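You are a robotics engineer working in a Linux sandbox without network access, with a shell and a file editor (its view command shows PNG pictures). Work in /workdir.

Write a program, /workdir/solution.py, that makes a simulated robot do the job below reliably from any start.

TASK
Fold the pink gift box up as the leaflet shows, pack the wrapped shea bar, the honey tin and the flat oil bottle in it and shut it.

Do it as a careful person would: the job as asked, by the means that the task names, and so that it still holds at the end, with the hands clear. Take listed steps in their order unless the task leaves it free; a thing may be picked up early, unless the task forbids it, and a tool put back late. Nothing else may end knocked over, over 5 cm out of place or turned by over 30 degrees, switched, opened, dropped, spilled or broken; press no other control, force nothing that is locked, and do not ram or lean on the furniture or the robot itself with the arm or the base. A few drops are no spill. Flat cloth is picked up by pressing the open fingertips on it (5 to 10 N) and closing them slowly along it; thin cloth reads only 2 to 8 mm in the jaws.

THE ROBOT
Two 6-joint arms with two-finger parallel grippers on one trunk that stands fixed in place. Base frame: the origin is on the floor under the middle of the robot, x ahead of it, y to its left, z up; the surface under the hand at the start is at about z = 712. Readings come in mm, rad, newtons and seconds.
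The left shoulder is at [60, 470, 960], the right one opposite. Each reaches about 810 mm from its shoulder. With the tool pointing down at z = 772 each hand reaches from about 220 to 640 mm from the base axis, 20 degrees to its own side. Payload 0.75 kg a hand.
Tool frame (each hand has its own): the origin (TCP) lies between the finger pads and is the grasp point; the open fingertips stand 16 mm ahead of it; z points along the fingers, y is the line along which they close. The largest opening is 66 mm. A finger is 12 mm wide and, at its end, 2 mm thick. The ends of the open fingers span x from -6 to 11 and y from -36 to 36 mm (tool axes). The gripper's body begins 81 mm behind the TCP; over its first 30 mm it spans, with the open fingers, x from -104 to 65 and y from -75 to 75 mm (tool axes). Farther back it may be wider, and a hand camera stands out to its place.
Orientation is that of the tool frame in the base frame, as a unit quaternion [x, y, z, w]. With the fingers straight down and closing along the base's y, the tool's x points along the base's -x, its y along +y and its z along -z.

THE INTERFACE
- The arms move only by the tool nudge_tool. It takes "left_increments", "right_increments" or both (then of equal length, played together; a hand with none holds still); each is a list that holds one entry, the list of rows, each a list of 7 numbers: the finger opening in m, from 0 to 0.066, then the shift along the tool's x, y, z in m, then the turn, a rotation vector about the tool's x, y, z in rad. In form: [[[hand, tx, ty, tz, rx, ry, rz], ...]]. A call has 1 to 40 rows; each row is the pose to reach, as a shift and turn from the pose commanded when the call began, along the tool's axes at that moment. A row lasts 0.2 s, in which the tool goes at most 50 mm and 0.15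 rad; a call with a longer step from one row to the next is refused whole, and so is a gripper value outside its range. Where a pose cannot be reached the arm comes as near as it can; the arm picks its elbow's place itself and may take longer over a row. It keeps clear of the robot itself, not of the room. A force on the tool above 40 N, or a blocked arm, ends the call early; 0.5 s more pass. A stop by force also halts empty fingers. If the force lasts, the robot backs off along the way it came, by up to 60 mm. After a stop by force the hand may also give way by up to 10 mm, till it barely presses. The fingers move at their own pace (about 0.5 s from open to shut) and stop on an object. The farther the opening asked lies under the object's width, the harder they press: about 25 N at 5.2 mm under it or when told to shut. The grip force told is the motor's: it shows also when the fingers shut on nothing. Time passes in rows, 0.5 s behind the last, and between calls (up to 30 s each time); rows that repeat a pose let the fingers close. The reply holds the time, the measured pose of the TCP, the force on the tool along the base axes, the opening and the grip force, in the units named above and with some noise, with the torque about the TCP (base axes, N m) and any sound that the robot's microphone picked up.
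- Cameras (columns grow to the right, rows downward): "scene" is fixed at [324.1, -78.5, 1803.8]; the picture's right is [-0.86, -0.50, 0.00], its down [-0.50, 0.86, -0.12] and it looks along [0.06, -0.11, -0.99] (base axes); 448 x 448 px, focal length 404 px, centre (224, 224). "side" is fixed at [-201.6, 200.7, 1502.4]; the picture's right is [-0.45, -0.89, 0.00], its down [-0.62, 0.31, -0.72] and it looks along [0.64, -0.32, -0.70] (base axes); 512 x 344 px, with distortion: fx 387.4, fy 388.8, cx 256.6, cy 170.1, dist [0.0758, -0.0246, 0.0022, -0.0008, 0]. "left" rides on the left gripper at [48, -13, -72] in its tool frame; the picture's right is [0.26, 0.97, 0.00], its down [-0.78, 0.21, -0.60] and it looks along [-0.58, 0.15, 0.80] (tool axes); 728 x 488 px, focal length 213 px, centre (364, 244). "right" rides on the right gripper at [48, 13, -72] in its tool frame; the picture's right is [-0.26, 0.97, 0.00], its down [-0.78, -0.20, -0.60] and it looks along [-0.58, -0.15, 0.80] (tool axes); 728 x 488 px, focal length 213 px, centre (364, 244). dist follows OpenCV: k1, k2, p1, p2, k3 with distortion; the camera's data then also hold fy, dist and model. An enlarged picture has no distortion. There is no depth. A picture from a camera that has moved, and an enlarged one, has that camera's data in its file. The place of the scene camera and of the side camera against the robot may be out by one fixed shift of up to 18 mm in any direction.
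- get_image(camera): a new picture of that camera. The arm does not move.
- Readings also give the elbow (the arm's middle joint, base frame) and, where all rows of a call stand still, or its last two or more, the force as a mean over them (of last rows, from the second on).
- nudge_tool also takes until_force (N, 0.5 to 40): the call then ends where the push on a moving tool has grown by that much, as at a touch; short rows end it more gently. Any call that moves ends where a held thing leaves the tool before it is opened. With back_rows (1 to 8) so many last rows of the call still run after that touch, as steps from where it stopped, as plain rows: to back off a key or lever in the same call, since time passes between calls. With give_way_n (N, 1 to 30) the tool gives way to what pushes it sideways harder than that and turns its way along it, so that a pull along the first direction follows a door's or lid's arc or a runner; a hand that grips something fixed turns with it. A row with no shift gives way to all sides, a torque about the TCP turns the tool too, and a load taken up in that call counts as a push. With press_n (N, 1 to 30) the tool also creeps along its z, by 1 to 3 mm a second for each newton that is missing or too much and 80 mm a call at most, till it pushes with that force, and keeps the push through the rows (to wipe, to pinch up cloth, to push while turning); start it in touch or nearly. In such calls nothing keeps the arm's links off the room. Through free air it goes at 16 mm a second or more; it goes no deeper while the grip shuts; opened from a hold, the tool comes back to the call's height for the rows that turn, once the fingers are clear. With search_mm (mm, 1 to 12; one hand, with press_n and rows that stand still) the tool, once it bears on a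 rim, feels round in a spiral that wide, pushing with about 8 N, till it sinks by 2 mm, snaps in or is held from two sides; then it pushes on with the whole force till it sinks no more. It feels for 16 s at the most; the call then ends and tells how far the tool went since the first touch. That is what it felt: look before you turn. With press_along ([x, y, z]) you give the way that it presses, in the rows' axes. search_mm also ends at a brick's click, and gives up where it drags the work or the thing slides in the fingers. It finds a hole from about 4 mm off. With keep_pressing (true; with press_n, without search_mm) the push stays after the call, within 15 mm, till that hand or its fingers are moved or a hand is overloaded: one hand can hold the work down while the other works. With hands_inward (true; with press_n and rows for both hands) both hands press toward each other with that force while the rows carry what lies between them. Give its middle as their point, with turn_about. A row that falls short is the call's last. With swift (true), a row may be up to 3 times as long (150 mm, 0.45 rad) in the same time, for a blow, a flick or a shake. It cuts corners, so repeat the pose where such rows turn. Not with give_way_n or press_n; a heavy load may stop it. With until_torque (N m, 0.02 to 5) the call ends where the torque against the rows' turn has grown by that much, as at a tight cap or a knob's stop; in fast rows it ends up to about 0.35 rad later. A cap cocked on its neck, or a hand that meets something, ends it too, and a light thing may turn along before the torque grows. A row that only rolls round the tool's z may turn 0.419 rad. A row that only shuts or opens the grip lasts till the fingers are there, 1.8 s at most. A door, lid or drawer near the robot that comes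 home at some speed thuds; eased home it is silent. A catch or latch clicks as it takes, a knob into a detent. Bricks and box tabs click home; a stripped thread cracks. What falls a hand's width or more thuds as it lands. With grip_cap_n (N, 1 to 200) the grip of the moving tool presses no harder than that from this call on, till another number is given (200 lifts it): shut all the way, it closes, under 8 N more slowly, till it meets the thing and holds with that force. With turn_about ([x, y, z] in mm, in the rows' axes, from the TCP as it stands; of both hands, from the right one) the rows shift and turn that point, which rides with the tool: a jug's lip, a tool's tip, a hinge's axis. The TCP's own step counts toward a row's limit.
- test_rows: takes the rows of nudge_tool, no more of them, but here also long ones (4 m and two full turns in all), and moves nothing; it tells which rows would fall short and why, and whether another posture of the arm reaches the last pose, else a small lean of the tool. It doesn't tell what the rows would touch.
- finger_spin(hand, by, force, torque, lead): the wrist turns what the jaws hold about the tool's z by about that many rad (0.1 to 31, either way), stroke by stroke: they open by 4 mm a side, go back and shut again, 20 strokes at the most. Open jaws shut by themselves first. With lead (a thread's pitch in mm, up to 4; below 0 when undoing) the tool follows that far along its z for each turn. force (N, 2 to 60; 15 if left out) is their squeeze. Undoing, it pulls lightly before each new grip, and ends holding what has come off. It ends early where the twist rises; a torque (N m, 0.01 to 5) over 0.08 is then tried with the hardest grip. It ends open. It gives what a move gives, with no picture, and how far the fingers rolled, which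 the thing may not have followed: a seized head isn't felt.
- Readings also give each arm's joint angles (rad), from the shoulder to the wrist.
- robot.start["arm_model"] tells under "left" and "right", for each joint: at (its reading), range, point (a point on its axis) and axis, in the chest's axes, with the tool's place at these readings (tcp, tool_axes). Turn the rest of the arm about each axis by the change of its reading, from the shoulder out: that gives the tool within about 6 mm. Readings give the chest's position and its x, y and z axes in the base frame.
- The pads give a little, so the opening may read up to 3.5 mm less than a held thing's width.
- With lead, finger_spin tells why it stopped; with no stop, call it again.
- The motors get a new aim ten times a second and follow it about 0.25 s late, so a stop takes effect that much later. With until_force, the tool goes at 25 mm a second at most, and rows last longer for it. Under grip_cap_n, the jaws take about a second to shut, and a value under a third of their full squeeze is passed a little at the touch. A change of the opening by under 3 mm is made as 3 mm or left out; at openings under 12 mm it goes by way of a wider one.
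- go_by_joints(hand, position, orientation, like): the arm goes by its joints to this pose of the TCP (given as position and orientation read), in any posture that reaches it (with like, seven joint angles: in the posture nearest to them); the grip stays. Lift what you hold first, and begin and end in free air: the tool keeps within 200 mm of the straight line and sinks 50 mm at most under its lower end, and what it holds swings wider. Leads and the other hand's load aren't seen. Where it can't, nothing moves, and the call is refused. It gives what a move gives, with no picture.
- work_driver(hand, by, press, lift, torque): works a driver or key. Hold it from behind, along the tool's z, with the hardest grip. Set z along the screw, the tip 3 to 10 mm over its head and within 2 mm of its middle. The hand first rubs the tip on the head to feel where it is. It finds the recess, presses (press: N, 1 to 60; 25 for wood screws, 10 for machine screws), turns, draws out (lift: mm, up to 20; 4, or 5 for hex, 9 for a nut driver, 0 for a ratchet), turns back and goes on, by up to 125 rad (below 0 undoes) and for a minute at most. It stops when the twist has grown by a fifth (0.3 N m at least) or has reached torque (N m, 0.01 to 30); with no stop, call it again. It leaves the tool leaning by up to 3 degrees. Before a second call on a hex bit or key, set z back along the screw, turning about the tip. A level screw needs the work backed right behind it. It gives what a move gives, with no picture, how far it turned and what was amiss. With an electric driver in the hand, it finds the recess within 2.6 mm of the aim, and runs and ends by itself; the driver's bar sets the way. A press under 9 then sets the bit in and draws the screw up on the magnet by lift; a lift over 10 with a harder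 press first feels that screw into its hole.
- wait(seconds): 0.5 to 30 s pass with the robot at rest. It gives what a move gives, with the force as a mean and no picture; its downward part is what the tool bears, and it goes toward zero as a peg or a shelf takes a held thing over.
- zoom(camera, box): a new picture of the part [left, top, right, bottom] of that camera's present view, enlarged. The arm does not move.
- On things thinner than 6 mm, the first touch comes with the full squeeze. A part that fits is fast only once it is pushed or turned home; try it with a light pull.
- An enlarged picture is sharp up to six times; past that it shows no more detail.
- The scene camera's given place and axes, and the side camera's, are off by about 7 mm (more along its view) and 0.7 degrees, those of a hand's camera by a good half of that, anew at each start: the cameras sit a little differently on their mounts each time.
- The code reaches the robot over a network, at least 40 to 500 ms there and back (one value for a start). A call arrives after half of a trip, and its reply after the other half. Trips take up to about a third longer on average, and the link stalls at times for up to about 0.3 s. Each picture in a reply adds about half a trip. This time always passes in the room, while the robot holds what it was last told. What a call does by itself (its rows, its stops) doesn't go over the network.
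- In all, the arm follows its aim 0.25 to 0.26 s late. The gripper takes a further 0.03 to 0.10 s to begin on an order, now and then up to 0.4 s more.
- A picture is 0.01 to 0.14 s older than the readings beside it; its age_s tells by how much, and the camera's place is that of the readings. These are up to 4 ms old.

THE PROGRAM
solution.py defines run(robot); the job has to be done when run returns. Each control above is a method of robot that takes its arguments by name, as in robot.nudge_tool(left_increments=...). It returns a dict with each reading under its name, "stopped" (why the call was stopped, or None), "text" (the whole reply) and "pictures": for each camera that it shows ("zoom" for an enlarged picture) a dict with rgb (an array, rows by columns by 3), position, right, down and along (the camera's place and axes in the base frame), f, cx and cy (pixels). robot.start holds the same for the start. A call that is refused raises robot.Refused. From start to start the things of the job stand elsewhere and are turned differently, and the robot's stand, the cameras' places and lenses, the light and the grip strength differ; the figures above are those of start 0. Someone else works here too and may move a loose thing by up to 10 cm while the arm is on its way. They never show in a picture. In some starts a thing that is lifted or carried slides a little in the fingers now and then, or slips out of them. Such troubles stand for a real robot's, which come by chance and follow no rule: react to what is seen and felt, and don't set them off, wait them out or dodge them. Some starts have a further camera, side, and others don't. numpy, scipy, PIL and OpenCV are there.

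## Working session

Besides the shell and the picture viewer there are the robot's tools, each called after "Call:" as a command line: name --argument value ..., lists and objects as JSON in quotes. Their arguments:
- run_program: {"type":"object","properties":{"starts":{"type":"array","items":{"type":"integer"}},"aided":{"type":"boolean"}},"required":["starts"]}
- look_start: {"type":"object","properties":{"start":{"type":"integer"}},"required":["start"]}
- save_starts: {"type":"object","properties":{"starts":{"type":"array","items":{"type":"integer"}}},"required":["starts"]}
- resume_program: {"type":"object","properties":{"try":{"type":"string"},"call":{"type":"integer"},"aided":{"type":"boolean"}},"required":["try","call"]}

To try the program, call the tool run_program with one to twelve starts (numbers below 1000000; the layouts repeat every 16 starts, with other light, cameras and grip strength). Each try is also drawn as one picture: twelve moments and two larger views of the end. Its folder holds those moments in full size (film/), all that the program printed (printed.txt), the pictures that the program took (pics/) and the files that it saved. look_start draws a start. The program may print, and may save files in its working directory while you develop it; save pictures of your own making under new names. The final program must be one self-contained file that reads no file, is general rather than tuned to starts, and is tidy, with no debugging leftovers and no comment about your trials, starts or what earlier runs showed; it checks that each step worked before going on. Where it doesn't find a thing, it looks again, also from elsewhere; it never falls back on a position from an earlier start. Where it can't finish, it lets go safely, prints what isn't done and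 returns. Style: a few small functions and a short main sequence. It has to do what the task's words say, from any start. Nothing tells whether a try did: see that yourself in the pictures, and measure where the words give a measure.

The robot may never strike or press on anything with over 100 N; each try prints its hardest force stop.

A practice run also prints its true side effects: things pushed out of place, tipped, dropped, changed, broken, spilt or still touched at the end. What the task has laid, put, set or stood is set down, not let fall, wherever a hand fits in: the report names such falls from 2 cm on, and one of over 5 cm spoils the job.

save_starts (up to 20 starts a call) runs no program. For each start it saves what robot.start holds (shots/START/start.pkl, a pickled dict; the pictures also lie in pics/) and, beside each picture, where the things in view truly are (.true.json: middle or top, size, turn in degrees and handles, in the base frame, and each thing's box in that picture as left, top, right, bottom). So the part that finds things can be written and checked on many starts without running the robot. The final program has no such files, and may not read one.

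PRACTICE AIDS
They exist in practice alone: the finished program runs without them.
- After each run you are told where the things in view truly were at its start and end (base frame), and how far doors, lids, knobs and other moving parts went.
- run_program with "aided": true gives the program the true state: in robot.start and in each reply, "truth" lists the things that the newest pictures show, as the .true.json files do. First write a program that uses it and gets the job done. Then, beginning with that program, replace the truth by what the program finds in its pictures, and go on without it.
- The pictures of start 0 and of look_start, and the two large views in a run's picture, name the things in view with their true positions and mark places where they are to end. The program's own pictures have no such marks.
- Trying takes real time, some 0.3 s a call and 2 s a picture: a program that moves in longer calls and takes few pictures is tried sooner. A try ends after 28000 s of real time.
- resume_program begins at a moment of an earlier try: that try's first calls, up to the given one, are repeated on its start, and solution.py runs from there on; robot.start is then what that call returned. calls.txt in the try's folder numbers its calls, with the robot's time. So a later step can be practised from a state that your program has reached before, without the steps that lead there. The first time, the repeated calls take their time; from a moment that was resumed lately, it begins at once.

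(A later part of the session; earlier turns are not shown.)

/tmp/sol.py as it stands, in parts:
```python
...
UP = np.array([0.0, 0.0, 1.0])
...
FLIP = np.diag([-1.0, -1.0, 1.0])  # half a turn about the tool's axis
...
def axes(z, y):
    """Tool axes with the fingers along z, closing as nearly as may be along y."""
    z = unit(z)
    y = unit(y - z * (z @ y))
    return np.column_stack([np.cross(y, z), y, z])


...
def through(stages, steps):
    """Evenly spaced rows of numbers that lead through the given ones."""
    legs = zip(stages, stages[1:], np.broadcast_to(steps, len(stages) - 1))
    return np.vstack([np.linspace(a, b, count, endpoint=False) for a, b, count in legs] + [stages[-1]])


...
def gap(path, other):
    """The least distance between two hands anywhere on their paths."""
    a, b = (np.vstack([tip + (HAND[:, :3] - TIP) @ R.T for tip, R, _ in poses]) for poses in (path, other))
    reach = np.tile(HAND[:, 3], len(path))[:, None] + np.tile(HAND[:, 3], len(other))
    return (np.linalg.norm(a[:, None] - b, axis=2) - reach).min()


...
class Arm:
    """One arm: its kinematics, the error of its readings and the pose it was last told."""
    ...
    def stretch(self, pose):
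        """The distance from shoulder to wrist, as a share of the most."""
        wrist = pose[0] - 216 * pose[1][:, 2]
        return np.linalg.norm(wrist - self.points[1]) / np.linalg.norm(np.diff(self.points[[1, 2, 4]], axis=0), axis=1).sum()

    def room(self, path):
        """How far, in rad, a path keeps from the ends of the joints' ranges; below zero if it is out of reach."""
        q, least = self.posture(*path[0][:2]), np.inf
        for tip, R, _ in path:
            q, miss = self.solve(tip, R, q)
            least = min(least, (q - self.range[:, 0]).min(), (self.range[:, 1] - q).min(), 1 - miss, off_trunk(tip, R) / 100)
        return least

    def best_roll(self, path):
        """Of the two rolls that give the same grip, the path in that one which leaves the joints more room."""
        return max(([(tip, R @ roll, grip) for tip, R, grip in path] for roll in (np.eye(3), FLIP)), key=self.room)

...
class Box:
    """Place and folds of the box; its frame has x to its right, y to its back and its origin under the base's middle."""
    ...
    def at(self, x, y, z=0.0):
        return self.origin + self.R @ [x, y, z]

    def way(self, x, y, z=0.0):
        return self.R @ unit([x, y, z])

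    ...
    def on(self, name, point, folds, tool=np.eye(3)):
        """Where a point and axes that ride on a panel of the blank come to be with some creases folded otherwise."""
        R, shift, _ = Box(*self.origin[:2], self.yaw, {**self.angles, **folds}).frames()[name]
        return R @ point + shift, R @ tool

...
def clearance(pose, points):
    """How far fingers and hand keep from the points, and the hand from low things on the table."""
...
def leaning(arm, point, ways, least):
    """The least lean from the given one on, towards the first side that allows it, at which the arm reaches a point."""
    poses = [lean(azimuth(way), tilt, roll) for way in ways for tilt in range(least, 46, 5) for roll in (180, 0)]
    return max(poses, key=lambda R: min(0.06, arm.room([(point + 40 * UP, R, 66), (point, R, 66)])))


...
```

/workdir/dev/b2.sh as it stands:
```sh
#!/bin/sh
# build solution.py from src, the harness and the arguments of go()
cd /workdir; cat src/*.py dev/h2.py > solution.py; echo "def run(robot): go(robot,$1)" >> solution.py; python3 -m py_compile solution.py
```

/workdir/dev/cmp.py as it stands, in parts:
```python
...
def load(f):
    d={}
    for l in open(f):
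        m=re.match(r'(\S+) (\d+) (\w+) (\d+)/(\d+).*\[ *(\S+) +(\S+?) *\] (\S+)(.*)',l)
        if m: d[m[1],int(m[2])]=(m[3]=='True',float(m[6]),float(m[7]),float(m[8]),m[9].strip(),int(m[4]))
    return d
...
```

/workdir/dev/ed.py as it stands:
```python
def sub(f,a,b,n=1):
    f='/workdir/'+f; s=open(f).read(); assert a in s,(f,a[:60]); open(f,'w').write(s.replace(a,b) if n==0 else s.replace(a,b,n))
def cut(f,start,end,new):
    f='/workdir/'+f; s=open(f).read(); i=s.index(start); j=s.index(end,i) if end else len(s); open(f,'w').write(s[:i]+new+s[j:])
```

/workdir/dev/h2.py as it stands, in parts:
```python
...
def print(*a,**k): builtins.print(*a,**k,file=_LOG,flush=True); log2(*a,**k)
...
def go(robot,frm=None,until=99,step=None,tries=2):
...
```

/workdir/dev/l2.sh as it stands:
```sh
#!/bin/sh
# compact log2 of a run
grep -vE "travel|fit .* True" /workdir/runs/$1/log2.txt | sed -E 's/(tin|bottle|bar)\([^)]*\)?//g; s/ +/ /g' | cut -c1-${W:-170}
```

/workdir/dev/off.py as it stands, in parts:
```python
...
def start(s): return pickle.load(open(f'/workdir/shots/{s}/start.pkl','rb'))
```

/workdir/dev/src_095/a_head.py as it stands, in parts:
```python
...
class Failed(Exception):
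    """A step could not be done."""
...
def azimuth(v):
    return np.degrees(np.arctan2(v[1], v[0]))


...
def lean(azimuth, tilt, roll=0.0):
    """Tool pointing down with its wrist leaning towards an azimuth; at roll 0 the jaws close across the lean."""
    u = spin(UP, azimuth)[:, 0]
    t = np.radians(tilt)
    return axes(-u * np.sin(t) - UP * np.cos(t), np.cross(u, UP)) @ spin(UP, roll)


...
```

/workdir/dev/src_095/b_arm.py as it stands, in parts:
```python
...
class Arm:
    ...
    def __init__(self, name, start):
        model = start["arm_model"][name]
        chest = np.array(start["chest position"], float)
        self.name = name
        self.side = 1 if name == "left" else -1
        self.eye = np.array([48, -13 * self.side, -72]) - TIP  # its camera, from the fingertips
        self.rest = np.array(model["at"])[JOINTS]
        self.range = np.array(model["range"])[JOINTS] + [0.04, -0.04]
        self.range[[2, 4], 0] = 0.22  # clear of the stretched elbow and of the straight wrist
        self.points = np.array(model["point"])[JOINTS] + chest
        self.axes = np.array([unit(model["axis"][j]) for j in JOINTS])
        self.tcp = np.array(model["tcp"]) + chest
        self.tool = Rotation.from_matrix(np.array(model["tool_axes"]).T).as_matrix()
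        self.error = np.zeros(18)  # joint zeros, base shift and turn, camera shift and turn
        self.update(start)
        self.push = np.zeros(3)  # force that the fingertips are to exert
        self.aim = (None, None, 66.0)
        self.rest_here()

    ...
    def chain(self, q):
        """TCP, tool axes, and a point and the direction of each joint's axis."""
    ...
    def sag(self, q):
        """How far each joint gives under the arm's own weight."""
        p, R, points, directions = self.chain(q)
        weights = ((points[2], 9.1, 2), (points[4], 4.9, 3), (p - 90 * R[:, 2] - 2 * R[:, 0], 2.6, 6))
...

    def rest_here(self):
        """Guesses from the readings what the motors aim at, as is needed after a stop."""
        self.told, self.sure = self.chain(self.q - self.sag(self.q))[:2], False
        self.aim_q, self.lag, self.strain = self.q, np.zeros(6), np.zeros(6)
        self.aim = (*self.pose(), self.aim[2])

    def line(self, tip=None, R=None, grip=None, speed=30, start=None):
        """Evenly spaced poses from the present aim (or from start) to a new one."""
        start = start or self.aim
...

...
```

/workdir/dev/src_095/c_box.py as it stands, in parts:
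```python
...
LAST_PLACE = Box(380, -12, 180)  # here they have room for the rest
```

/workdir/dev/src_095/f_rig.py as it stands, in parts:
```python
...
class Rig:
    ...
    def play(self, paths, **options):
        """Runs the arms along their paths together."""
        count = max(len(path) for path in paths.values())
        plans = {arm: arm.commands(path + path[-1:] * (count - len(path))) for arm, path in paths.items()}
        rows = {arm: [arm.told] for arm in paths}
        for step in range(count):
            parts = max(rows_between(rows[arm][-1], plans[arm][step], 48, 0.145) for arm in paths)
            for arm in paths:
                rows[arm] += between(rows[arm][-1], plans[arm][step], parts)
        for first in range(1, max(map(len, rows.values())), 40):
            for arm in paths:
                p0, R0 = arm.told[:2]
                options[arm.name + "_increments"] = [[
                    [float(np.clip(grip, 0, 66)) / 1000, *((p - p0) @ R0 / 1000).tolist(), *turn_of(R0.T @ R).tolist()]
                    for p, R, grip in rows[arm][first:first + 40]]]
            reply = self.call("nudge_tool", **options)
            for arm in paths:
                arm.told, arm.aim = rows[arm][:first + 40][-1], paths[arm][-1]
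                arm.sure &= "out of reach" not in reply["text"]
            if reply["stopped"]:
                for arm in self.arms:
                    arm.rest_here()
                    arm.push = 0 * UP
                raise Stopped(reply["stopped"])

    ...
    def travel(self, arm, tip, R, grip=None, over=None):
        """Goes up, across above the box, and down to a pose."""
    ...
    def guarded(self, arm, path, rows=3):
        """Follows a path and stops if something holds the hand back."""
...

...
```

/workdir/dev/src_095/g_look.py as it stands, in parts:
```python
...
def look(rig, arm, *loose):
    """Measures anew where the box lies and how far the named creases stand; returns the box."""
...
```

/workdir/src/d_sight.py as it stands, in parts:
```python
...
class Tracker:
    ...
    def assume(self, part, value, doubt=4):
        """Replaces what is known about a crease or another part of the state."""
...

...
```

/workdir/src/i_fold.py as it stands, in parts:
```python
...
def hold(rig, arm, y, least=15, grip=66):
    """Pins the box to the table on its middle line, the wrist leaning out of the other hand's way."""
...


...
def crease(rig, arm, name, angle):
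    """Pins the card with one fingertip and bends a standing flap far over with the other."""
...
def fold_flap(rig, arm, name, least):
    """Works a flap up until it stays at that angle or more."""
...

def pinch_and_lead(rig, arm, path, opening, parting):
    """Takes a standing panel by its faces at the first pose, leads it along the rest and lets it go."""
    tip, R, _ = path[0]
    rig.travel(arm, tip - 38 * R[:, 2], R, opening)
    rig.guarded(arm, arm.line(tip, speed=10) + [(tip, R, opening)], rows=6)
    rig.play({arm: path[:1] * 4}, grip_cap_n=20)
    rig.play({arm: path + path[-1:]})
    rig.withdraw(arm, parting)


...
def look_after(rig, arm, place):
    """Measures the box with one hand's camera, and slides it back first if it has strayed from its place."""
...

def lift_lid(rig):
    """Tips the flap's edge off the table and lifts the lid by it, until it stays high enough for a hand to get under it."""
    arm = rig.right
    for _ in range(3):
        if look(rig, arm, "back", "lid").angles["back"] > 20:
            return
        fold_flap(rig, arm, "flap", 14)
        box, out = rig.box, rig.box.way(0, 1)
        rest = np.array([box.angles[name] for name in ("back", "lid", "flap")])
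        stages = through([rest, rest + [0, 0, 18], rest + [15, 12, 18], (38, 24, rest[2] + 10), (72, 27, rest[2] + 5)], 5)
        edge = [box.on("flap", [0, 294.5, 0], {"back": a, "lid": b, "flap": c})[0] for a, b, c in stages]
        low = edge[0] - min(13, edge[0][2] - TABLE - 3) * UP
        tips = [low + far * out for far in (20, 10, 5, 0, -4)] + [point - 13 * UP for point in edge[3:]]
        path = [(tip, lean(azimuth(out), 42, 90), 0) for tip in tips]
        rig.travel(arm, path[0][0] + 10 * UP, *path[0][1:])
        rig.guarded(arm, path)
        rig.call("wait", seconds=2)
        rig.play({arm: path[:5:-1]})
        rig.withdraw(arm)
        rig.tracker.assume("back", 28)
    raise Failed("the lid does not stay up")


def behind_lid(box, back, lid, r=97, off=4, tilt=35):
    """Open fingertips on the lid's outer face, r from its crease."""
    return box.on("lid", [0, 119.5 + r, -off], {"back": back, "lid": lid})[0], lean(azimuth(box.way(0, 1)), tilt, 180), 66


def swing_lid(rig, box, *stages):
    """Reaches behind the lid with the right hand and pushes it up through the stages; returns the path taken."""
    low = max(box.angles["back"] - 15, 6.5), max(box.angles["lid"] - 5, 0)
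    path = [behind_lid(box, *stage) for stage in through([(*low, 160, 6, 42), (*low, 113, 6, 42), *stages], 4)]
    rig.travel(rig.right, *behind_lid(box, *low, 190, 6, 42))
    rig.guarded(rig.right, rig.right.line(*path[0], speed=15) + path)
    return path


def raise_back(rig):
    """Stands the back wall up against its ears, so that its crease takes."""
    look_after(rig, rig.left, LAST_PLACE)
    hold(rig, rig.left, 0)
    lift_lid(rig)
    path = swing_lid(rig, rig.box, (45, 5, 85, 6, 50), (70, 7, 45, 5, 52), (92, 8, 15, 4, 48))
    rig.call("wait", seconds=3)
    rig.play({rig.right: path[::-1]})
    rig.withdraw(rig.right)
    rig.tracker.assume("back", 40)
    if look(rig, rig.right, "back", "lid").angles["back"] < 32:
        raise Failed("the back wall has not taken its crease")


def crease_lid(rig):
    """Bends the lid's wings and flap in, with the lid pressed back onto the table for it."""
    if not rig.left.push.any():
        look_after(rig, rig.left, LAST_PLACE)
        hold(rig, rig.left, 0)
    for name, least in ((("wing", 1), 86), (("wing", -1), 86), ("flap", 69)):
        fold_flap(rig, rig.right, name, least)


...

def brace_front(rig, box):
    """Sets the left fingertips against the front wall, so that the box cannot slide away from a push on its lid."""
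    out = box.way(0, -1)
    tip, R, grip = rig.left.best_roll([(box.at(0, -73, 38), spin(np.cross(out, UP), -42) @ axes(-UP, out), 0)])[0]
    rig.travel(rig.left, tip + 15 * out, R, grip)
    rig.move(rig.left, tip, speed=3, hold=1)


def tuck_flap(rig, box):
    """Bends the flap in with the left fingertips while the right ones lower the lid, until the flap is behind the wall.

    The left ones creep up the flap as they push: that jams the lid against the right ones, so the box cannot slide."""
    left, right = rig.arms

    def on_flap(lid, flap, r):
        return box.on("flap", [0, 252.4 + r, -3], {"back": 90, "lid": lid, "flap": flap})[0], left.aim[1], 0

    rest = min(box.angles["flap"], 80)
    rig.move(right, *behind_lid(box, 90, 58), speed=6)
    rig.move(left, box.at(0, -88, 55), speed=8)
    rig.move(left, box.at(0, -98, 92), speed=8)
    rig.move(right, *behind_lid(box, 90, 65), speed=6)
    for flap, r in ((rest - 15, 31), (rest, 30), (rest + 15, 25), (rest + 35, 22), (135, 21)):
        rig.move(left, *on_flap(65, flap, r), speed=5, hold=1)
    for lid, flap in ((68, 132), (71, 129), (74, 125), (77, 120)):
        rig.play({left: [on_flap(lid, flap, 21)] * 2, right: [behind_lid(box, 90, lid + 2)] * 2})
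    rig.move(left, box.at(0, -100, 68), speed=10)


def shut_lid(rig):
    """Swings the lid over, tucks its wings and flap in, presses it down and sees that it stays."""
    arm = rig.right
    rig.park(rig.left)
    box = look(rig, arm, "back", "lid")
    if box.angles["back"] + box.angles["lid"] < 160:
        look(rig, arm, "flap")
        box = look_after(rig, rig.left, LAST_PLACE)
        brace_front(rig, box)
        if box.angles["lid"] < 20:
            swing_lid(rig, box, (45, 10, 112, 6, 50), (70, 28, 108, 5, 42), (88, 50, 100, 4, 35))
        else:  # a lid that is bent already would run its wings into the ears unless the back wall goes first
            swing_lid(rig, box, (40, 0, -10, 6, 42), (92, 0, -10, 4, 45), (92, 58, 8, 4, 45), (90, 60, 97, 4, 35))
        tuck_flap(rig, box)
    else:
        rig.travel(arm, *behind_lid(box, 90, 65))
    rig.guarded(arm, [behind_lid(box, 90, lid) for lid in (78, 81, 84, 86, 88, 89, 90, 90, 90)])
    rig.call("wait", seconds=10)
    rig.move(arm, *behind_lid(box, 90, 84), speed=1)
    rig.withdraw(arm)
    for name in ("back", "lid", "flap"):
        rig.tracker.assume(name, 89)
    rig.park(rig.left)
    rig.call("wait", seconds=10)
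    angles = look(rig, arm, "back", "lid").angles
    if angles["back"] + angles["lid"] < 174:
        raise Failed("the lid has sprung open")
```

```bash
cd /workdir; cat src/*.py > /tmp/sol.py; cat > /tmp/t1.py <<'E'
import sys,pickle; sys.path.insert(0,'/tmp')
from sol import *
np.set_printoptions(precision=2,suppress=True)
for run in ('090_start115',):
    st=pickle.load(open(f'/workdir/runs/{run}/start.pkl','rb'))
    arm=Arm('right',st); left=Arm('left',st)
    for bx in (Box(380,-12,180),Box(360,-30,170),Box(400,10,190),Box(360,10,190),Box(400,10,170)):
        for y,least in ((0,15),(-10,25)):
            p=bx.at(0,y,3); R=leaning(left,p,[bx.way(0,-1)],least); 
            stages = through([(0,0,40,24), (30, 15, 20, 29), (60, 15, 0, 30), (92, 15, -12, 30)], 7)
            tool=axes([0,-1,0],UP)
            path=[(*bx.on('flap',[0,252.4+r,0],dict(back=a,lid=b,flap=c),tool),0) for a,b,c,r in stages]
            rooms=[arm.room([(t,M@roll,g) for t,M,g in path]) for roll in (np.eye(3),FLIP)]
            path=arm.best_roll(path)
            up=Box(*bx.origin[:2],bx.yaw,{**bx.angles,'back':90,'lid':25})
            pts=np.array([up.on('lid',[x,yy,0],{})[0] for x in range(-80,81,20) for yy in range(120,253,10)])
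            print(y,least,'left x',bx.R.T@R[:,0],'rooms',np.array(rooms),'stretch %.2f'%arm.stretch(path[-1]),'gap %.0f'%gap(path,[(p,R,66)]),'lid clear %.0f'%clearance((p,R,66),pts))
E
python3 /tmp/t1.py
```

```text
0 15 left x [-0.    0.97  0.26] rooms [ 0.4  -1.08] stretch 0.95 gap 25 lid clear -3
-10 25 left x [-0.    0.91  0.42] rooms [ 0.4  -1.08] stretch 0.95 gap 65 lid clear 24
0 15 left x [-0.    0.97  0.26] rooms [ 0.34 -1.27] stretch 0.91 gap 25 lid clear -3
-10 25 left x [-0.    0.91  0.42] rooms [ 0.34 -1.27] stretch 0.91 gap 65 lid clear 24
0 15 left x [-0.    0.97  0.26] rooms [-1.34 -0.88] stretch 1.00 gap 25 lid clear -3
-10 25 left x [-0.    0.91  0.42] rooms [-1.34 -0.88] stretch 1.00 gap 65 lid clear 24
0 15 left x [-0.    0.97  0.26] rooms [ 0.35 -0.95] stretch 0.97 gap 25 lid clear -3
-10 25 left x [-0.    0.91  0.42] rooms [ 0.35 -0.95] stretch 0.97 gap 65 lid clear 24
0 15 left x [-0.    0.97  0.26] rooms [-0.06 -1.24] stretch 1.00 gap 25 lid clear -3
-10 25 left x [-0.    0.91  0.42] rooms [-0.06 -1.24] stretch 1.00 gap 65 lid clear 24
```

```bash
cd /workdir; cat > /tmp/e.py <<'E'
import sys; sys.path.insert(0,'dev')
from ed import *
f='src/i_fold.py'
cut(f,'def lift_lid(','def crease_lid(','''def raise_back(rig):
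    """Tips the flap off the table, takes the lid by it and pulls the back wall upright, so that its crease takes."""
    arm = rig.right
    look_after(rig, rig.left, LAST_PLACE)
    hold(rig, rig.left, -3, least=20)
    look(rig, arm, "back", "lid")
    fold_flap(rig, arm, "flap", 14)
    box = rig.box
    back, lid = box.angles["back"], box.angles["lid"]
    stages = through([(back, lid, 40, 24), (30, 15, 20, 29), (60, 15, -2, 30), (94, 15, -18, 30)], 7)
    stages = [*stages, *stages[-1:].repeat(15, 0), *through([stages[-1], (60, 5, 0, 26), (40, 0, 5, 24)], 5)]
    tool = axes([0, -1, 0], UP)
    path = [(*box.on("flap", [0, 252.4 + r, 0], {"back": a, "lid": b, "flap": c}, tool), 0) for a, b, c, r in stages]
    pinch_and_lead(rig, arm, path, 40, 30, box.way(0, -1, -0.2))
    rig.tracker.assume("back", 40)
    rig.tracker.assume("flap", 8)
    if look(rig, arm, "back", "lid").angles["back"] < 28:
        raise Failed("the back wall has not taken its crease")


''')
sub(f,'''def brace_front(rig, box):''','''def behind_lid(box, back, lid, r=97, off=4, tilt=35):
    """Open fingertips on the lid's outer face, r from its crease."""
    return box.on("lid", [0, 119.5 + r, -off], {"back": back, "lid": lid})[0], lean(azimuth(box.way(0, 1)), tilt, 180), 66


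def swing_lid(rig, box):
    """Reaches behind the lid with the right hand and pushes it up and over the box."""
    low = max(box.angles["back"] - 15, 6.5), max(box.angles["lid"] - 5, 0)
    stages = (45, 10, 112, 6, 50), (70, 28, 108, 5, 42), (88, 50, 100, 4, 35)
    if box.angles["lid"] > 20:  # bent so far, it would run its wings into the ears unless the back wall goes first
        stages = (40, 0, -10, 6, 42), (92, 0, -10, 4, 45), (92, 58, 8, 4, 45), (90, 60, 97, 4, 35)
    path = [behind_lid(box, *stage) for stage in through([(*low, 160, 6, 42), (*low, 113, 6, 42), *stages], 4)]
    rig.travel(rig.right, *behind_lid(box, *low, 190, 6, 42))
    rig.guarded(rig.right, rig.right.line(*path[0], speed=15) + path)


def brace_front(rig, box):''')
cut(f,'        if box.angles["lid"] < 20:\n','        tuck_flap(rig, box)','        swing_lid(rig, box)\n')
sub(f,'''def pinch_and_lead(rig, arm, path, opening, parting):
    """Takes a standing panel by its faces at the first pose, leads it along the rest and lets it go."""
    tip, R, _ = path[0]
    rig.travel(arm, tip - 38 * R[:, 2], R, opening)
''','''def pinch_and_lead(rig, arm, path, opening, parting, way=-UP):
    """Comes that way to take a panel by its faces at the first pose, leads it along the rest and lets it go."""
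    tip, R, _ = path[0]
    rig.travel(arm, tip - 38 * way, R, opening)
''')
E
python3 /tmp/e.py; grep -n "pinch_and_lead" src/*.py; dev/b2.sh "frm=('090_start115',509),step=6,until=9,tries=1"
```

```text
src/i_fold.py:122:def pinch_and_lead(rig, arm, path, opening, parting, way=-UP):
src/i_fold.py:151:        pinch_and_lead(rig, arm, path, 66, 56)
src/i_fold.py:204:        pinch_and_lead(rig, arm, arm.best_roll(path), 40, 18)
src/i_fold.py:333:    pinch_and_lead(rig, arm, path, 40, 30, box.way(0, -1, -0.2))
```

```bash
cd /workdir; cat > /tmp/e.py <<'E'
import sys; sys.path.insert(0,'dev')
from ed import *
f='src/i_fold.py'
sub(f,'''def pinch_and_lead(rig, arm, path, opening, parting, way=-UP):
    """Comes that way to take a panel by its faces at the first pose, leads it along the rest and lets it go."""
    tip, R, _ = path[0]
    rig.travel(arm, tip - 38 * way, R, opening)
''','''def pinch_and_lead(rig, arm, path, opening, parting, way=None):
    """Takes a panel by its faces at the first pose, coming that way or fingers first, leads it on and lets it go."""
    tip, R, _ = path[0]
    rig.travel(arm, tip - 38 * (R[:, 2] if way is None else way), R, opening)
''')
E
python3 /tmp/e.py; dev/b2.sh "frm=('090_start115',509),step=6,until=9,tries=1"
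```

```text
(no output)
```

Call:
resume_program --try "090_start115" --call 509 --aided true

```text
start 115: the program ran to its end; ended at 1504 s after 45 calls; force stops 0; side effects: none; picture: runs/099_start115/film.png
truly, at the start (base frame, mm): pink gift box middle [354.0, -92.0, 713.0], turned 180.0 degrees; wrapped shea bar middle [573.0, 36.0, 722.0], turned 21.0 degrees; pink gift box inside top [354.0, -93.0, 715.0], turned 180.0 degrees; honey tin middle [335.0, 146.0, 722.0], turned -177.0 degrees; flat oil bottle middle [488.0, 104.0, 721.0], turned 157.0 degrees; blue dish middle [346.0, 270.0, 719.0], turned 0.0 degrees; white bowl middle [406.0, 400.0, 744.0], turned 0.0 degrees; pink gift box back wall middle [354.0, -187.0, 713.0], turned to -0.0 degrees (shut 90.0, open 0.0); pink gift box right side middle [243.0, -91.0, 713.0], turned to 0.0 degrees (shut 90.0, open 0.0); pink gift box right back ear middle [243.0, -186.0, 713.0], turned to 0.0 degrees (shut 90.0, open 0.0); pink gift box inner wall middle [355.0, 59.0, 713.0], turned to 0.0 degrees (shut 90.0, open 0.0); beeswax candle middle [246.0, 385.0, 732.0], turned 0.0 degrees; pink gift box front wall middle [355.0, 4.0, 713.0], turned to -0.0 degrees (shut 90.0, open 0.0); pink gift box left side middle [465.0, -92.0, 713.0], turned to 0.0 degrees (shut 90.0, open 0.0); pink gift box left back ear middle [464.0, -187.0, 713.0], turned to 0.0 degrees (shut 90.0, open 0.0); pink gift box lid middle [353.0, -278.0, 713.0], turned to -0.0 degrees (shut 90.0, open 0.0)
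truly, at the end (base frame, mm): pink gift box middle [366.0, 5.0, 713.0], turned -178.0 degrees; wrapped shea bar middle [573.0, 36.0, 722.0], turned 21.0 degrees; pink gift box inside top [366.0, 4.0, 715.0], turned -178.0 degrees; honey tin middle [493.0, 186.0, 722.0], turned -101.0 degrees; flat oil bottle middle [574.0, 228.0, 721.0], turned -144.0 degrees; beeswax candle middle [246.0, 385.0, 732.0], turned 0.0 degrees; red candle cup middle [246.0, 465.0, 727.0], turned 0.0 degrees; white bowl middle [406.0, 400.0, 744.0], turned 0.0 degrees; blue dish middle [346.0, 270.0, 719.0], turned 0.0 degrees; pink gift box lid flap middle [375.0, -265.0, 721.0], turned to 21.8 degrees (shut 90.0, open 0.0); pink gift box right lid wing middle [272.0, -187.0, 714.0], turned to 0.2 degrees (shut 90.0, open 0.0); copper spoon middle [246.0, 608.0, 720.0], turned 90.0 degrees; warmer base middle [396.0, 590.0, 722.0], turned -90.0 degrees; leaflet middle [483.0, -609.0, 845.0], turned -171.0 degrees; pink gift box lid middle [372.0, -181.0, 714.0], turned to -0.0 degrees (shut 90.0, open 0.0); pink gift box wall top middle [363.0, 74.0, 762.0], turned to 88.2 degrees (shut 90.0, open 0.0)
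truly, parts that move: pink gift box back wall turns from 90 (shut) to 0 (open) degrees: -0 at the start, -0 to 0.1 on the way, 0 at the end; pink gift box right side turns from 90 (shut) to 0 (open) degrees: 0 at the start, 0 to 89.2 on the way, 89.1 at the end; pink gift box right back ear turns from 90 (shut) to 0 (open) degrees: 0 at the start, 0 to 82.1 on the way, 82 at the end; pink gift box inner wall turns from 90 (shut) to 0 (open) degrees: 0 at the start, 0 to 90.9 on the way, 90.9 at the end; pink gift box front wall turns from 90 (shut) to 0 (open) degrees: -0 at the start, -0 to 89.4 on the way, 89.4 at the end; pink gift box left side turns from 90 (shut) to 0 (open) degrees: 0 at the start, 0 to 89.2 on the way, 89.1 at the end; pink gift box left back ear turns from 90 (shut) to 0 (open) degrees: 0 at the start, 0 to 83.6 on the way, 83.5 at the end; pink gift box lid turns from 90 (shut) to 0 (open) degrees: -0 at the start, -0.1 to -0 on the way, -0 at the end
```

```bash
cd /workdir; cat runs/099_start115/log.txt | cut -c1-200; W=190 dev/l2.sh 099_start115 | tail -14;  grep travel runs/099_start115/log2.txt | tail -4
```

```text
===== 6 raise_back call 509 1358s real 0s (378 -10 714 y-179 t0) LS=89 RS=89 LFE=90 RFE=90 LBE=84 RBE=82 FW=89 WT=88 IW=91
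509 1361s look left (384 -9 y181) err [6.6 0.2] -0.2
511 1372s hold left -3 
515 1392s look right BW LID (385 -10 y181) err [ 7.4 -0.4] -0.3 BW=-1/0 LID=2/-0
520 1419s look right FLAP (385 -9 y180) err [8.1 0.1] -0.5 FLAP=0/0
526 1446s stroke right FLAP 0 
536 1461s look right FLAP (384 -10 y181) err [ 7.6 -1.2] -0.5 FLAP=22/22
541 pinch_and_lead right  40 30  RAISED Stopped('the right hand was held back') (377 -9 713 y-179 t0) LS=89 RS=89 LFE=90 RFE=90 LBE=84 RBE=82 FW=89 WT=88 IW=91 FLAP=22
Trouble raising the back wall the right hand was held back
GAVE UP
===== end call 554 1504s real 150s (366 5 713 y-178 t0) LS=89 RS=89 LFE=90 RFE=90 LBE=84 RBE=82 FW=89 WT=88 IW=91 FLAP=22
534 R 1443s release/stroke [ -1.2 251.6 22.6] e [-1.2 -2.1 1.5] F [ 0 -1 -2] w 56.0 0N FLAP=22
535 R 1444s release/stroke [ -1.1 257.8 27. ] e [-1.1 -0.4 0.3] F [ 3 3 -3] w 65.9 0N 
536 R 1446s release/stroke [ -1. 243.9 67.8] e [-1. -2.3 0.4] F [ 0 0 -2] w 65.9 0N 
526 1446s stroke right FLAP 0 
536 1461s look right FLAP (384 -10 y181) err [ 7.6 -1.2] -0.5 FLAP=22/22
543 R 1473s guarded/pinch_and_lead [ -6. 284.1 17.8] e [-6. 13.3 2.5] F [ -6 -11 15] w 39.7 0N 
541 pinch_and_lead right 40 30 RAISED Stopped('the right hand was held back') (377 -9 713 y-179 t0) LS=89 RS=89 LFE=90 RFE=90 LBE=84 RBE=82 FW=89 WT=88 IW=91 FLAP=22
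Trouble raising the back wall the right hand was held back
544 R 1474s let_go/attempt [ -6.7 279.1 22.9] e [-0.6 -5. 2.1] F [ -4 -10 12] w 52.8 0N 
545 R 1477s let_go/attempt [ -0.3 281.3 44.4] e [ 5.4 -14.4 -6. ] F [ 2 0 -3] w 65.8 0N 
546 L 1478s let_go/attempt [ 1.5 -4.7 5.4] e [ 0.5 -0.7 -2.6] F [ 7 -6 11] w 65.9 1N 
547 L 1480s let_go/attempt [ 16. -26.8 7.5] e [ 15. -17.8 -34.7] F [ 3 -3 -2] w 65.9 0N (366 5 713 y-178 t0)
GAVE UP
===== end call 554 1504s real 150s (366 5 713 y-178 t0) LS=89 RS=89 LFE=90 RFE=90 LBE=84 RBE=82 FW=89 WT=88 IW=91 FLAP=22
549 L 1491s travel/park [ 120.7 -408.7  284.3] e [-0.2  2.5 -3.7] F [ 2 -2  2] w 65.9 0N 
551 L 1494s travel/park [ 121.3 -412.6  286.9] e [ 0.5 -1.4 -1.1] F [ 2 -1  1] w 65.9 0N 
552 R 1502s travel/park [125.6 376.9 282.6] e [ -2.5 -11.8  -5.4] F [ 0 -1 -1] w 65.8 0N 
554 R 1504s travel/park [127.3 387.2 288.7] e [-0.8 -1.6  0.7] F [ 0  1 -2] w 65.8 0N 
```

```bash
cd /workdir; cat > /tmp/e.py <<'E'
import sys; sys.path.insert(0,'dev')
from ed import *
f='src/i_fold.py'
sub(f,"[(back, lid, 40, 24), (30, 15, 20, 29)","[(back, lid, 43, 26), (30, 15, 20, 30)")
sub(f,"(60, 15, -2, 30), (94, 15, -18, 30)]","(60, 15, -2, 32), (94, 15, -18, 32)]")
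sub(f,"(60, 5, 0, 26), (40, 0, 5, 24)]","(60, 5, 0, 28), (40, 0, 5, 26)]")
sub(f,"pinch_and_lead(rig, arm, path, 40, 30, box.way(0, -1, -0.2))","pinch_and_lead(rig, arm, path, 34, 30, box.way(0, -1, -0.1))")
sub(f,'''    back, lid = box.angles["back"], box.angles["lid"]
''','''    back, lid = max(box.angles["back"], 0), max(box.angles["lid"], 0)
''')
f='src/b_arm.py'
sub(f,'''        """Guesses from the readings what the motors aim at, as is needed after a stop."""
        self.told, self.sure = self.chain(self.q - self.sag(self.q))[:2], False
''','''        """Takes the present pose as the aim; what the motors were last told is guessed, if that is no longer sure."""
        if not self.sure:
            self.told = self.chain(self.q - self.sag(self.q))[:2]
''')
sub(f,'''        self.aim = (None, None, 66.0)
''','''        self.aim, self.sure = (None, None, 66.0), False
''')
f='src/f_rig.py'
sub(f,'''                    arm.rest_here()
                    arm.push = 0 * UP
                raise Stopped''','''                    arm.push, arm.sure = 0 * UP, False
                    arm.rest_here()
                raise Stopped''')
E
python3 /tmp/e.py; dev/b2.sh "frm=('090_start115',509),step=6,until=9,tries=1"
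```

```text
(no output)
```

Call:
resume_program --try "090_start115" --call 509 --aided true

```text
start 115: the program ran to its end; ended at 2141 s after 286 calls; force stops 0; side effects: none; picture: runs/100_start115/film.png
truly, at the start (base frame, mm): pink gift box middle [354.0, -92.0, 713.0], turned 180.0 degrees; wrapped shea bar middle [573.0, 36.0, 722.0], turned 21.0 degrees; pink gift box inside top [354.0, -93.0, 715.0], turned 180.0 degrees; honey tin middle [335.0, 146.0, 722.0], turned -177.0 degrees; flat oil bottle middle [488.0, 104.0, 721.0], turned 157.0 degrees; blue dish middle [346.0, 270.0, 719.0], turned 0.0 degrees; white bowl middle [406.0, 400.0, 744.0], turned 0.0 degrees; pink gift box back wall middle [354.0, -187.0, 713.0], turned to -0.0 degrees (shut 90.0, open 0.0); pink gift box right side middle [243.0, -91.0, 713.0], turned to 0.0 degrees (shut 90.0, open 0.0); pink gift box right back ear middle [243.0, -186.0, 713.0], turned to 0.0 degrees (shut 90.0, open 0.0); pink gift box inner wall middle [355.0, 59.0, 713.0], turned to 0.0 degrees (shut 90.0, open 0.0); beeswax candle middle [246.0, 385.0, 732.0], turned 0.0 degrees; pink gift box front wall middle [355.0, 4.0, 713.0], turned to -0.0 degrees (shut 90.0, open 0.0); pink gift box left side middle [465.0, -92.0, 713.0], turned to 0.0 degrees (shut 90.0, open 0.0); pink gift box left back ear middle [464.0, -187.0, 713.0], turned to 0.0 degrees (shut 90.0, open 0.0); pink gift box lid middle [353.0, -278.0, 713.0], turned to -0.0 degrees (shut 90.0, open 0.0)
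truly, at the end (base frame, mm): pink gift box middle [385.0, 104.0, 722.0], turned 175.0 degrees; wrapped shea bar middle [573.0, 36.0, 722.0], turned 21.0 degrees; pink gift box inside top [385.0, 102.0, 723.0], turned 175.0 degrees; honey tin middle [494.0, 187.0, 722.0], turned -102.0 degrees; flat oil bottle middle [574.0, 228.0, 721.0], turned -144.0 degrees; beeswax candle middle [246.0, 385.0, 732.0], turned 0.0 degrees; red candle cup middle [246.0, 465.0, 727.0], turned 0.0 degrees; white bowl middle [406.0, 400.0, 744.0], turned 0.0 degrees; leaflet middle [483.0, -609.0, 845.0], turned -171.0 degrees; blue dish middle [346.0, 270.0, 719.0], turned 0.0 degrees; pink gift box lid flap middle [364.0, -151.0, 736.0], turned to 79.0 degrees (shut 90.0, open 0.0); pink gift box right front ear middle [333.0, 173.0, 754.0], turned to 89.6 degrees (shut 90.0, open 0.0); pink gift box wall top middle [390.0, 166.0, 778.0], turned to 87.6 degrees (shut 90.0, open 0.0); pink gift box front wall middle [391.0, 172.0, 754.0], turned to 89.4 degrees (shut 90.0, open 0.0); copper spoon middle [246.0, 608.0, 720.0], turned 90.0 degrees; pink gift box inner wall middle [390.0, 165.0, 754.0], turned to 91.5 degrees (shut 90.0, open 0.0)
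truly, parts that move: pink gift box back wall turns from 90 (shut) to 0 (open) degrees: -0 at the start, -0 to 82.1 on the way, 6.7 at the end; pink gift box right side turns from 90 (shut) to 0 (open) degrees: 0 at the start, 0 to 89.2 on the way, 89.1 at the end; pink gift box right back ear turns from 90 (shut) to 0 (open) degrees: 0 at the start, 0 to 89 on the way, 81.8 at the end; pink gift box inner wall turns from 90 (shut) to 0 (open) degrees: 0 at the start, 0 to 91.5 on the way, 91.5 at the end; pink gift box front wall turns from 90 (shut) to 0 (open) degrees: -0 at the start, -0 to 89.4 on the way, 89.4 at the end; pink gift box left side turns from 90 (shut) to 0 (open) degrees: 0 at the start, 0 to 89.2 on the way, 89.1 at the end; pink gift box left back ear turns from 90 (shut) to 0 (open) degrees: 0 at the start, 0 to 89 on the way, 83.2 at the end; pink gift box lid turns from 90 (shut) to 0 (open) degrees: -0 at the start, -0.1 to 7.6 on the way, 1.4 at the end
```

```bash
cd /workdir; cat runs/100_start115/log.txt | cut -c1-200; W=170 dev/l2.sh 100_start115 | grep -E "pinch|alight|touch|pin/|look|hold|Troub" | sed -n 8,80p
```

```text
===== 6 raise_back call 509 1358s real 0s (378 -10 714 y-179 t0) LS=89 RS=89 LFE=90 RFE=90 LBE=84 RBE=82 FW=89 WT=88 IW=91
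509 1361s look left (384 -9 y181) err [6.6 0.3] -0.2
511 1372s hold left -3 
515 1392s look right BW LID (385 -10 y181) err [ 7.6 -0.5] -0.3 BW=-1/0 LID=2/-0
520 1419s look right FLAP (385 -10 y181) err [ 7.2 -0.2] -0.5 FLAP=-1/0
526 1447s stroke right FLAP 0 
537 1462s look right FLAP (384 -10 y181) err [ 7.5 -0.5] -0.4 FLAP=21/22
542 1491s pinch_and_lead right  34 30 
549 1511s look right BW LID (381 -12 y179) err [ 6.8 -1.6] -0.6 BW=40/39 LID=2/4
===== 7 crease_lid call 554 1511s real 169s (375 -11 713 y180 t0) LS=89 RS=89 LFE=90 RFE=90 LBE=85 RBE=85 FW=89 WT=88 IW=91 BW=39 LID=4 FLAP=2
554 1528s look right RW (381 -12 y179) err [ 6.8 -1.2] -0.7 RW=1/0
559 1552s stroke right RW 1 
   fit 573 False
   fit 573 False
   fit 577 False
   fit 577 False
   fit 587 False
   fit 587 False
569 1624s look right RW (381 -13 y180) err [ 6.1 -2.1] -0.4 BW=11/4 RW=1/25
591 1644s stroke right RW 1 
601 1654s look right RW (391 -6 y181) err [ 7.9 -1.3] -0.1 RW=36/35
605 1680s stroke right RW 36 
617 1688s look right RW (399 2 y186) err [ 5.7 -1.6] -0.7 RW=56/57
621 1716s crease right RW 56 
636 1724s look right RW (399 10 y193) err [ 6.5 -2. ] -0.0 RW=91/92
640 1747s look right LW (400 9 y193) err [ 7.  -3.1] 0.3 LW=1/0
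645 1767s stroke right LW 1 
655 1781s look right LW (397 10 y191) err [ 6.3 -2. ] 0.1 LW=19/18
659 1801s stroke right LW 19 
669 1815s look right LW (390 15 y187) err [ 7.3 -2.5] 0.5 LW=34/34
673 1839s stroke right LW 34 
685 1853s look right LW (381 23 y182) err [ 8.3 -1.8] -0.3 LW=57/56
689 1885s crease right LW 57 
705 1899s look right LW (382 31 y175) err [ 7.8 -1.9] 0.1 LW=87/88
709 1919s look right FLAP (383 31 y175) err [ 8.2 -1.3] -0.2 FLAP=1/2
714 1945s stroke right FLAP 1 
725 1957s look right FLAP (383 35 y175) err [ 8.2 -1.8] -0.0 FLAP=18/18
729 1983s stroke right FLAP 18 
740 1995s look right FLAP (385 48 y175) err [ 8.2 -1.9] -0.7 FLAP=32/31
744 2026s stroke right FLAP 32 
757 2038s look right FLAP (389 73 y175) err [ 8.5 -2.7] -0.2 FLAP=60/60
761 2068s crease right FLAP 60 
775 2079s look right FLAP (393 99 y175) err [ 8. -5.] -0.1 BW=0/7 FLAP=77/79
===== 8 pack call 779 2079s real 602s (385 104 722 y175 t7) LS=89 RS=89 LFE=90 RFE=90 LBE=83 RBE=82 FW=89 WT=88 IW=92 BW=7 LID=1 FLAP=79 LW=88 RW=91
779 2088s find_items   tin s0.79 [494 187 722][ 7 -4] t0 bottle s0.86 [574 228 721][ 7 -4] t0 bar s0.82 [573  36 722][ 6 -4] t0
781 2095s look left (393 101 y174) err [ 8.5 -2.1] -0.6
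784 2104s look right (392 102 y175) err [ 7.8 -1.2] 0.2
786 pinch_and_lead right  66 56 RAISED Stopped('the right hand was held back') (385 104 722 y175 t7) LS=89 RS=89 LFE=90 RFE=90 LBE=83 RBE=82 FW=89 WT=88 IW=92 BW=7 LID=1 FLAP=79 LW=88 RW=91
Trouble packing the gifts the right hand was held back
GAVE UP
===== end call 795 2140s real 642s (385 104 722 y175 t7) LS=89 RS=89 LFE=90 RFE=90 LBE=83 RBE=82 FW=89 WT=88 IW=92 BW=7 LID=1 FLAP=79 LW=88 RW=91
529 R 1434s alight/pin [ 0.9 268.7 19.4] e [ 0.9 0.5 -2.3] F [-1 -1 1] w 65.9 0N 
530 R 1435s touch/alight [ 0.5 268.4 8.3] e [ 0.5 -0.9 -1.6] F [0 1 2] w 65.9 0N 
531 R 1436s touch/alight [ 1.2 269.1 3.9] e [ 1.2 -0.2 1. ] F [-6 -3 18] w 65.9 0N 
532 R 1438s pin/stroke [ -1.1 263.6 3.7] e [-1.1 2.3 0.1] F [-4 -4 8] w 65.9 0N 
533 R 1439s pin/stroke [ -0.8 263.9 2.8] e [-0.8 1.3 0.6] F [ 2 1 25] w 65.6 0N (377 -10 713 y-179 t0)
537 1462s look right FLAP (384 -10 y181) err [ 7.5 -0.5] -0.4 FLAP=21/22
544 R 1474s guarded/pinch_and_lead [ -1.5 270.9 19.9] e [-1.5 -0.2 -1.2] F [-2 -1 2] w 33.9 0N 
545 R 1477s pinch_and_lead/raise_back [ -2.9 268.3 20.5] e [-2.9 -2.9 -0.7] F [0 1 2] w 1.9 22N LID=2 FLAP=40
547 R 1488s pinch_and_lead/raise_back [ 3.2 224.1 135.4] e [ 3.2 -4.4 -0.7] F [ 1 2 -1] w 2.1 20N (375 -11 713 y180 t0) LBE=85 RBE=85 BW=39 LID=4 FLAP=2
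548 R 1490s withdraw/pinch_and_lead [ 0.7 228.1 135.6] e [ 0.7 -0.4 -0.5] F [-1 0 0] w 30.1 0N 
549 R 1492s withdraw/pinch_and_lead [ 1. 248.2 154.9] e [ 1. -0.1 -1. ] F [ 3 1 -2] w 30.1 0N 
542 1491s pinch_and_lead right 34 30 
549 1511s look right BW LID (381 -12 y179) err [ 6.8 -1.6] -0.6 BW=40/39 LID=2/4
554 1528s look right RW (381 -12 y179) err [ 6.8 -1.2] -0.7 RW=1/0
561 R 1540s alight/pin [ 95.2 198.5 17.8] e [-1.1 -0.5 -0.8] F [0 0 1] w 65.8 0N LBE=84 RBE=83 BW=6 LID=2
562 R 1541s touch/alight [ 96. 199.5 10.5] e [-0.4 -0.5 0.6] F [1 1 1] w 65.8 0N BW=3
563 R 1542s touch/alight [ 97.2 203.3 4.4] e [0.8 3.3 1.5] F [-2 -2 23] w 65.9 0N BW=0 LID=1
564 R 1544s pin/stroke [ 88.7 198.5 4.3] e [ 0.3 -1.5 0.2] F [-3 -2 3] w 65.9 1N BW=1
565 R 1545s pin/stroke [ 88.3 198.6 3.3] e [ 0.6 -1.4 0.6] F [-2 -2 27] w 65.8 0N BW=0 LID=0 RW=2
569 1624s look right RW (381 -13 y180) err [ 6.1 -2.1] -0.4 BW=11/4 RW=1/25
593 R 1632s alight/pin [ 95.6 198.4 18.7] e [-0.8 -0.6 0.1] F [0 1 1] w 65.9 0N 
594 R 1633s touch/alight [ 95.8 200.6 9.3] e [-0.6 0.6 -0.6] F [0 1 1] w 65.9 0N (375 -11 715 y180 t1)
595 R 1634s touch/alight [ 97. 202.3 4.3] e [0.6 2.3 1.4] F [-3 -3 18] w 65.9 0N (375 -11 718 y180 t4)
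596 R 1636s pin/stroke [ 96.4 201.4 4. ] e [ 8. 1.4 -0. ] F [-9 -8 18] w 65.9 0N (375 -11 719 y180 t4) LID=1
597 R 1637s pin/stroke [ 96.7 202.3 3.3] e [1.2 2.3 0.7] F [ 0 -3 30] w 65.6 0N (375 -11 720 y180 t5)
601 1654s look right RW (391 -6 y181) err [ 7.9 -1.3] -0.1 RW=36/35
607 R 1662s alight/pin [ 88. 198.9 17.4] e [-0.9 -0.1 -1.2] F [1 0 1] w 65.9 0N 
608 R 1663s touch/alight [ 88.7 200.1 8.2] e [-0.1 0.1 -1.7] F [-1 1 2] w 65.9 0N (384 -5 717 y-179 t3)
609 R 1665s touch/alight [ 89.3 201.2 4.1] e [0.4 1.2 1.2] F [-3 -4 20] w 65.9 0N (384 -6 719 y-179 t5)
610 R 1666s pin/stroke [ 89.2 200.5 3.7] e [ 8.3 0.5 -0.1] F [-9 -6 14] w 65.9 0N (384 -6 720 y-179 t5) LID=1
611 R 1668s pin/stroke [ 89.4 201.2 3.2] e [1.2 1.2 0.7] F [ 2 0 28] w 65.6 0N (384 -6 721 y-179 t6)
617 1688s look right RW (399 2 y186) err [ 5.7 -1.6] -0.7 RW=56/57
623 R 1696s alight/crease [ 77.3 199.1 18.4] e [ 0.2 -0.2 -0.3] F [0 1 2] w 65.9 0N (394 4 715 y-173 t1)
624 R 1697s touch/alight [ 77.9 199.3 9.5] e [ 0.7 -0.7 -0.5] F [0 1 2] w 65.9 0N (394 4 719 y-173 t5)
625 R 1699s touch/alight [ 79.1 200.6 4.3] e [2. 0.6 1.3] F [-5 -3 13] w 65.6 0N (394 3 722 y-174 t6) LID=1
636 1724s look right RW (399 10 y193) err [ 6.5 -2. ] -0.0 RW=91/92
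640 1747s look right LW (400 9 y193) err [ 7. -3.1] 0.3 LW=1/0
647 R 1754s alight/pin [-94. 196.5 16.9] e [ 2.4 -2.5 -1.6] F [0 0 0] w 65.9 0N (393 13 714 y-167 t0)
648 R 1755s touch/alight [-93.2 200. 6.2] e [ 3.1 -0. -3.7] F [-3 -1 2] w 65.9 0N (393 12 719 y-167 t5)
649 R 1757s touch/alight [-93.8 200.4 4.2] e [2.6 0.4 1.3] F [-13 -8 16] w 64.3 0N (393 12 720 y-167 t5)
650 R 1758s pin/stroke [-90. 199.9 3.8] e [-1.6 -0.1 -0.1] F [ 8 4 -1] w 65.9 0N (393 13 721 y-167 t6) LID=1
651 R 1760s pin/stroke [-90.7 200.4 2.5] e [-1.6 0.4 -0.1] F [ 1 1 27] w 65.3 0N (393 13 723 y-167 t7)
655 1781s look right LW (397 10 y191) err [ 6.3 -2. ] 0.1 LW=19/18
661 R 1787s alight/pin [-90. 197.9 15.6] e [ 4.3 -1.1 -3. ] F [-6 -3 2] w 65.9 0N (391 13 715 y-169 t1)
662 R 1788s touch/alight [-91.6 200.4 7.6] e [ 2.7 0.4 -2.3] F [-4 -2 1] w 65.9 0N (391 13 719 y-169 t4) RW=91
663 R 1790s touch/alight [-91.9 201.2 4.1] e [2.3 1.2 1.2] F [-11 -6 15] w 64.6 0N (391 13 721 y-169 t6)
664 R 1792s pin/stroke [-87.6 201. 3.8] e [-1.3 1. 0.1] F [ 6 4 -2] w 65.9 0N (391 13 722 y-169 t6)
665 R 1793s pin/stroke [-88.3 201.2 2.4] e [-1.6 1.2 0. ] F [ 1 -1 27] w 65.1 0N (391 13 724 y-169 t7) LID=1
669 1815s look right LW (390 15 y187) err [ 7.3 -2.5] 0.5 LW=34/34
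675 R 1822s alight/pin [-88.7 197.4 17. ] e [ 0.8 -1.6 -1.6] F [1 2 1] w 65.9 0N (383 17 714 y-173 t0)
676 R 1822s touch/alight [-88.8 199.3 9.1] e [ 0.7 -0.7 -0.9] F [1 1 1] w 65.9 0N (383 17 718 y-173 t4)
677 R 1824s touch/alight [-88.4 200.3 4.2] e [1.1 0.3 1.2] F [-7 -5 12] w 65.1 0N (383 17 721 y-173 t6)
678 R 1826s pin/stroke [-83.7 200.5 3.6] e [-2.2 0.5 -0.3] F [ 6 3 -1] w 65.9 0N 
679 R 1827s pin/stroke [-84.1 200.7 2.5] e [-1.4 0.7 -0. ] F [-2 -3 28] w 64.8 0N (383 17 723 y-173 t7) LID=1
685 1853s look right LW (381 23 y182) err [ 8.3 -1.8] -0.3 LW=57/56
691 R 1865s alight/crease [-76.2 196.8 17.1] e [ 0.7 -2.4 -1.6] F [0 0 1] w 65.6 0N (373 25 715 y-178 t1)
692 R 1866s touch/alight [-76.9 198.6 8.6] e [-0.1 -1.4 -1.4] F [0 0 1] w 65.6 0N (373 24 720 y-178 t5)
693 R 1867s touch/alight [-76.2 199.3 3.9] e [ 0.7 -0.7 0.9] F [-3 -1 11] w 65.8 1N (374 24 723 y-178 t7) LID=1
705 1899s look right LW (382 31 y175) err [ 7.8 -1.9] 0.1 LW=87/88
709 1919s look right FLAP (383 31 y175) err [ 8.2 -1.3] -0.2 FLAP=1/2
717 R 1932s alight/pin [ -0.8 266.8 21.5] e [-0.8 -1.3 -0.2] F [0 1 1] w 65.9 0N 
718 R 1933s touch/alight [ -0.3 267.9 9.3] e [-0.3 -1.4 -0.6] F [1 2 2] w 65.9 0N (375 33 719 y175 t4)
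719 R 1935s touch/alight [ 1.2 270.3 4.2] e [1.2 1.1 1.2] F [-2 -1 16] w 65.9 0N (375 33 721 y175 t6) LID=1
720 R 1936s pin/stroke [ 0.6 269.9 3.5] e [ 0.6 8.7 -0.4] F [-7 -9 14] w 65.9 0N (375 33 722 y175 t6)
721 R 1938s pin/stroke [ 0.7 270.3 2.9] e [0.7 1.3 0.4] F [ 0 2 27] w 65.8 0N (375 33 723 y175 t7)
725 1957s look right FLAP (383 35 y175) err [ 8.2 -1.8] -0.0 FLAP=18/18
732 R 1970s alight/pin [ 0.1 265.3 21.2] e [ 0.1 -0.7 -0.4] F [1 1 1] w 65.8 0N 
733 R 1971s touch/alight [ -0.1 266.8 10.1] e [-0.1 -0.3 0.2] F [0 1 0] w 65.8 0N (375 36 718 y175 t4)
734 R 1972s touch/alight [ 2. 269.5 4.1] e [2. 2.4 1.2] F [-3 -2 16] w 65.8 0N (375 36 721 y175 t6) LID=1
735 R 1974s pin/stroke [ 1.1 268.8 3.5] e [ 1.1 9.7 -0.3] F [ -9 -11 20] w 65.9 1N (375 36 722 y175 t6)
736 R 1976s pin/stroke [ 1.6 269.4 2.9] e [1.6 1.5 0.5] F [-1 2 28] w 65.4 0N (375 36 723 y175 t7)
740 1995s look right FLAP (385 48 y175) err [ 8.2 -1.9] -0.7 FLAP=32/31
747 R 2008s alight/pin [ -0.5 261. 19.2] e [-0.5 -0.7 -2. ] F [ 0 -1 1] w 65.8 0N (377 50 714 y176 t1)
```

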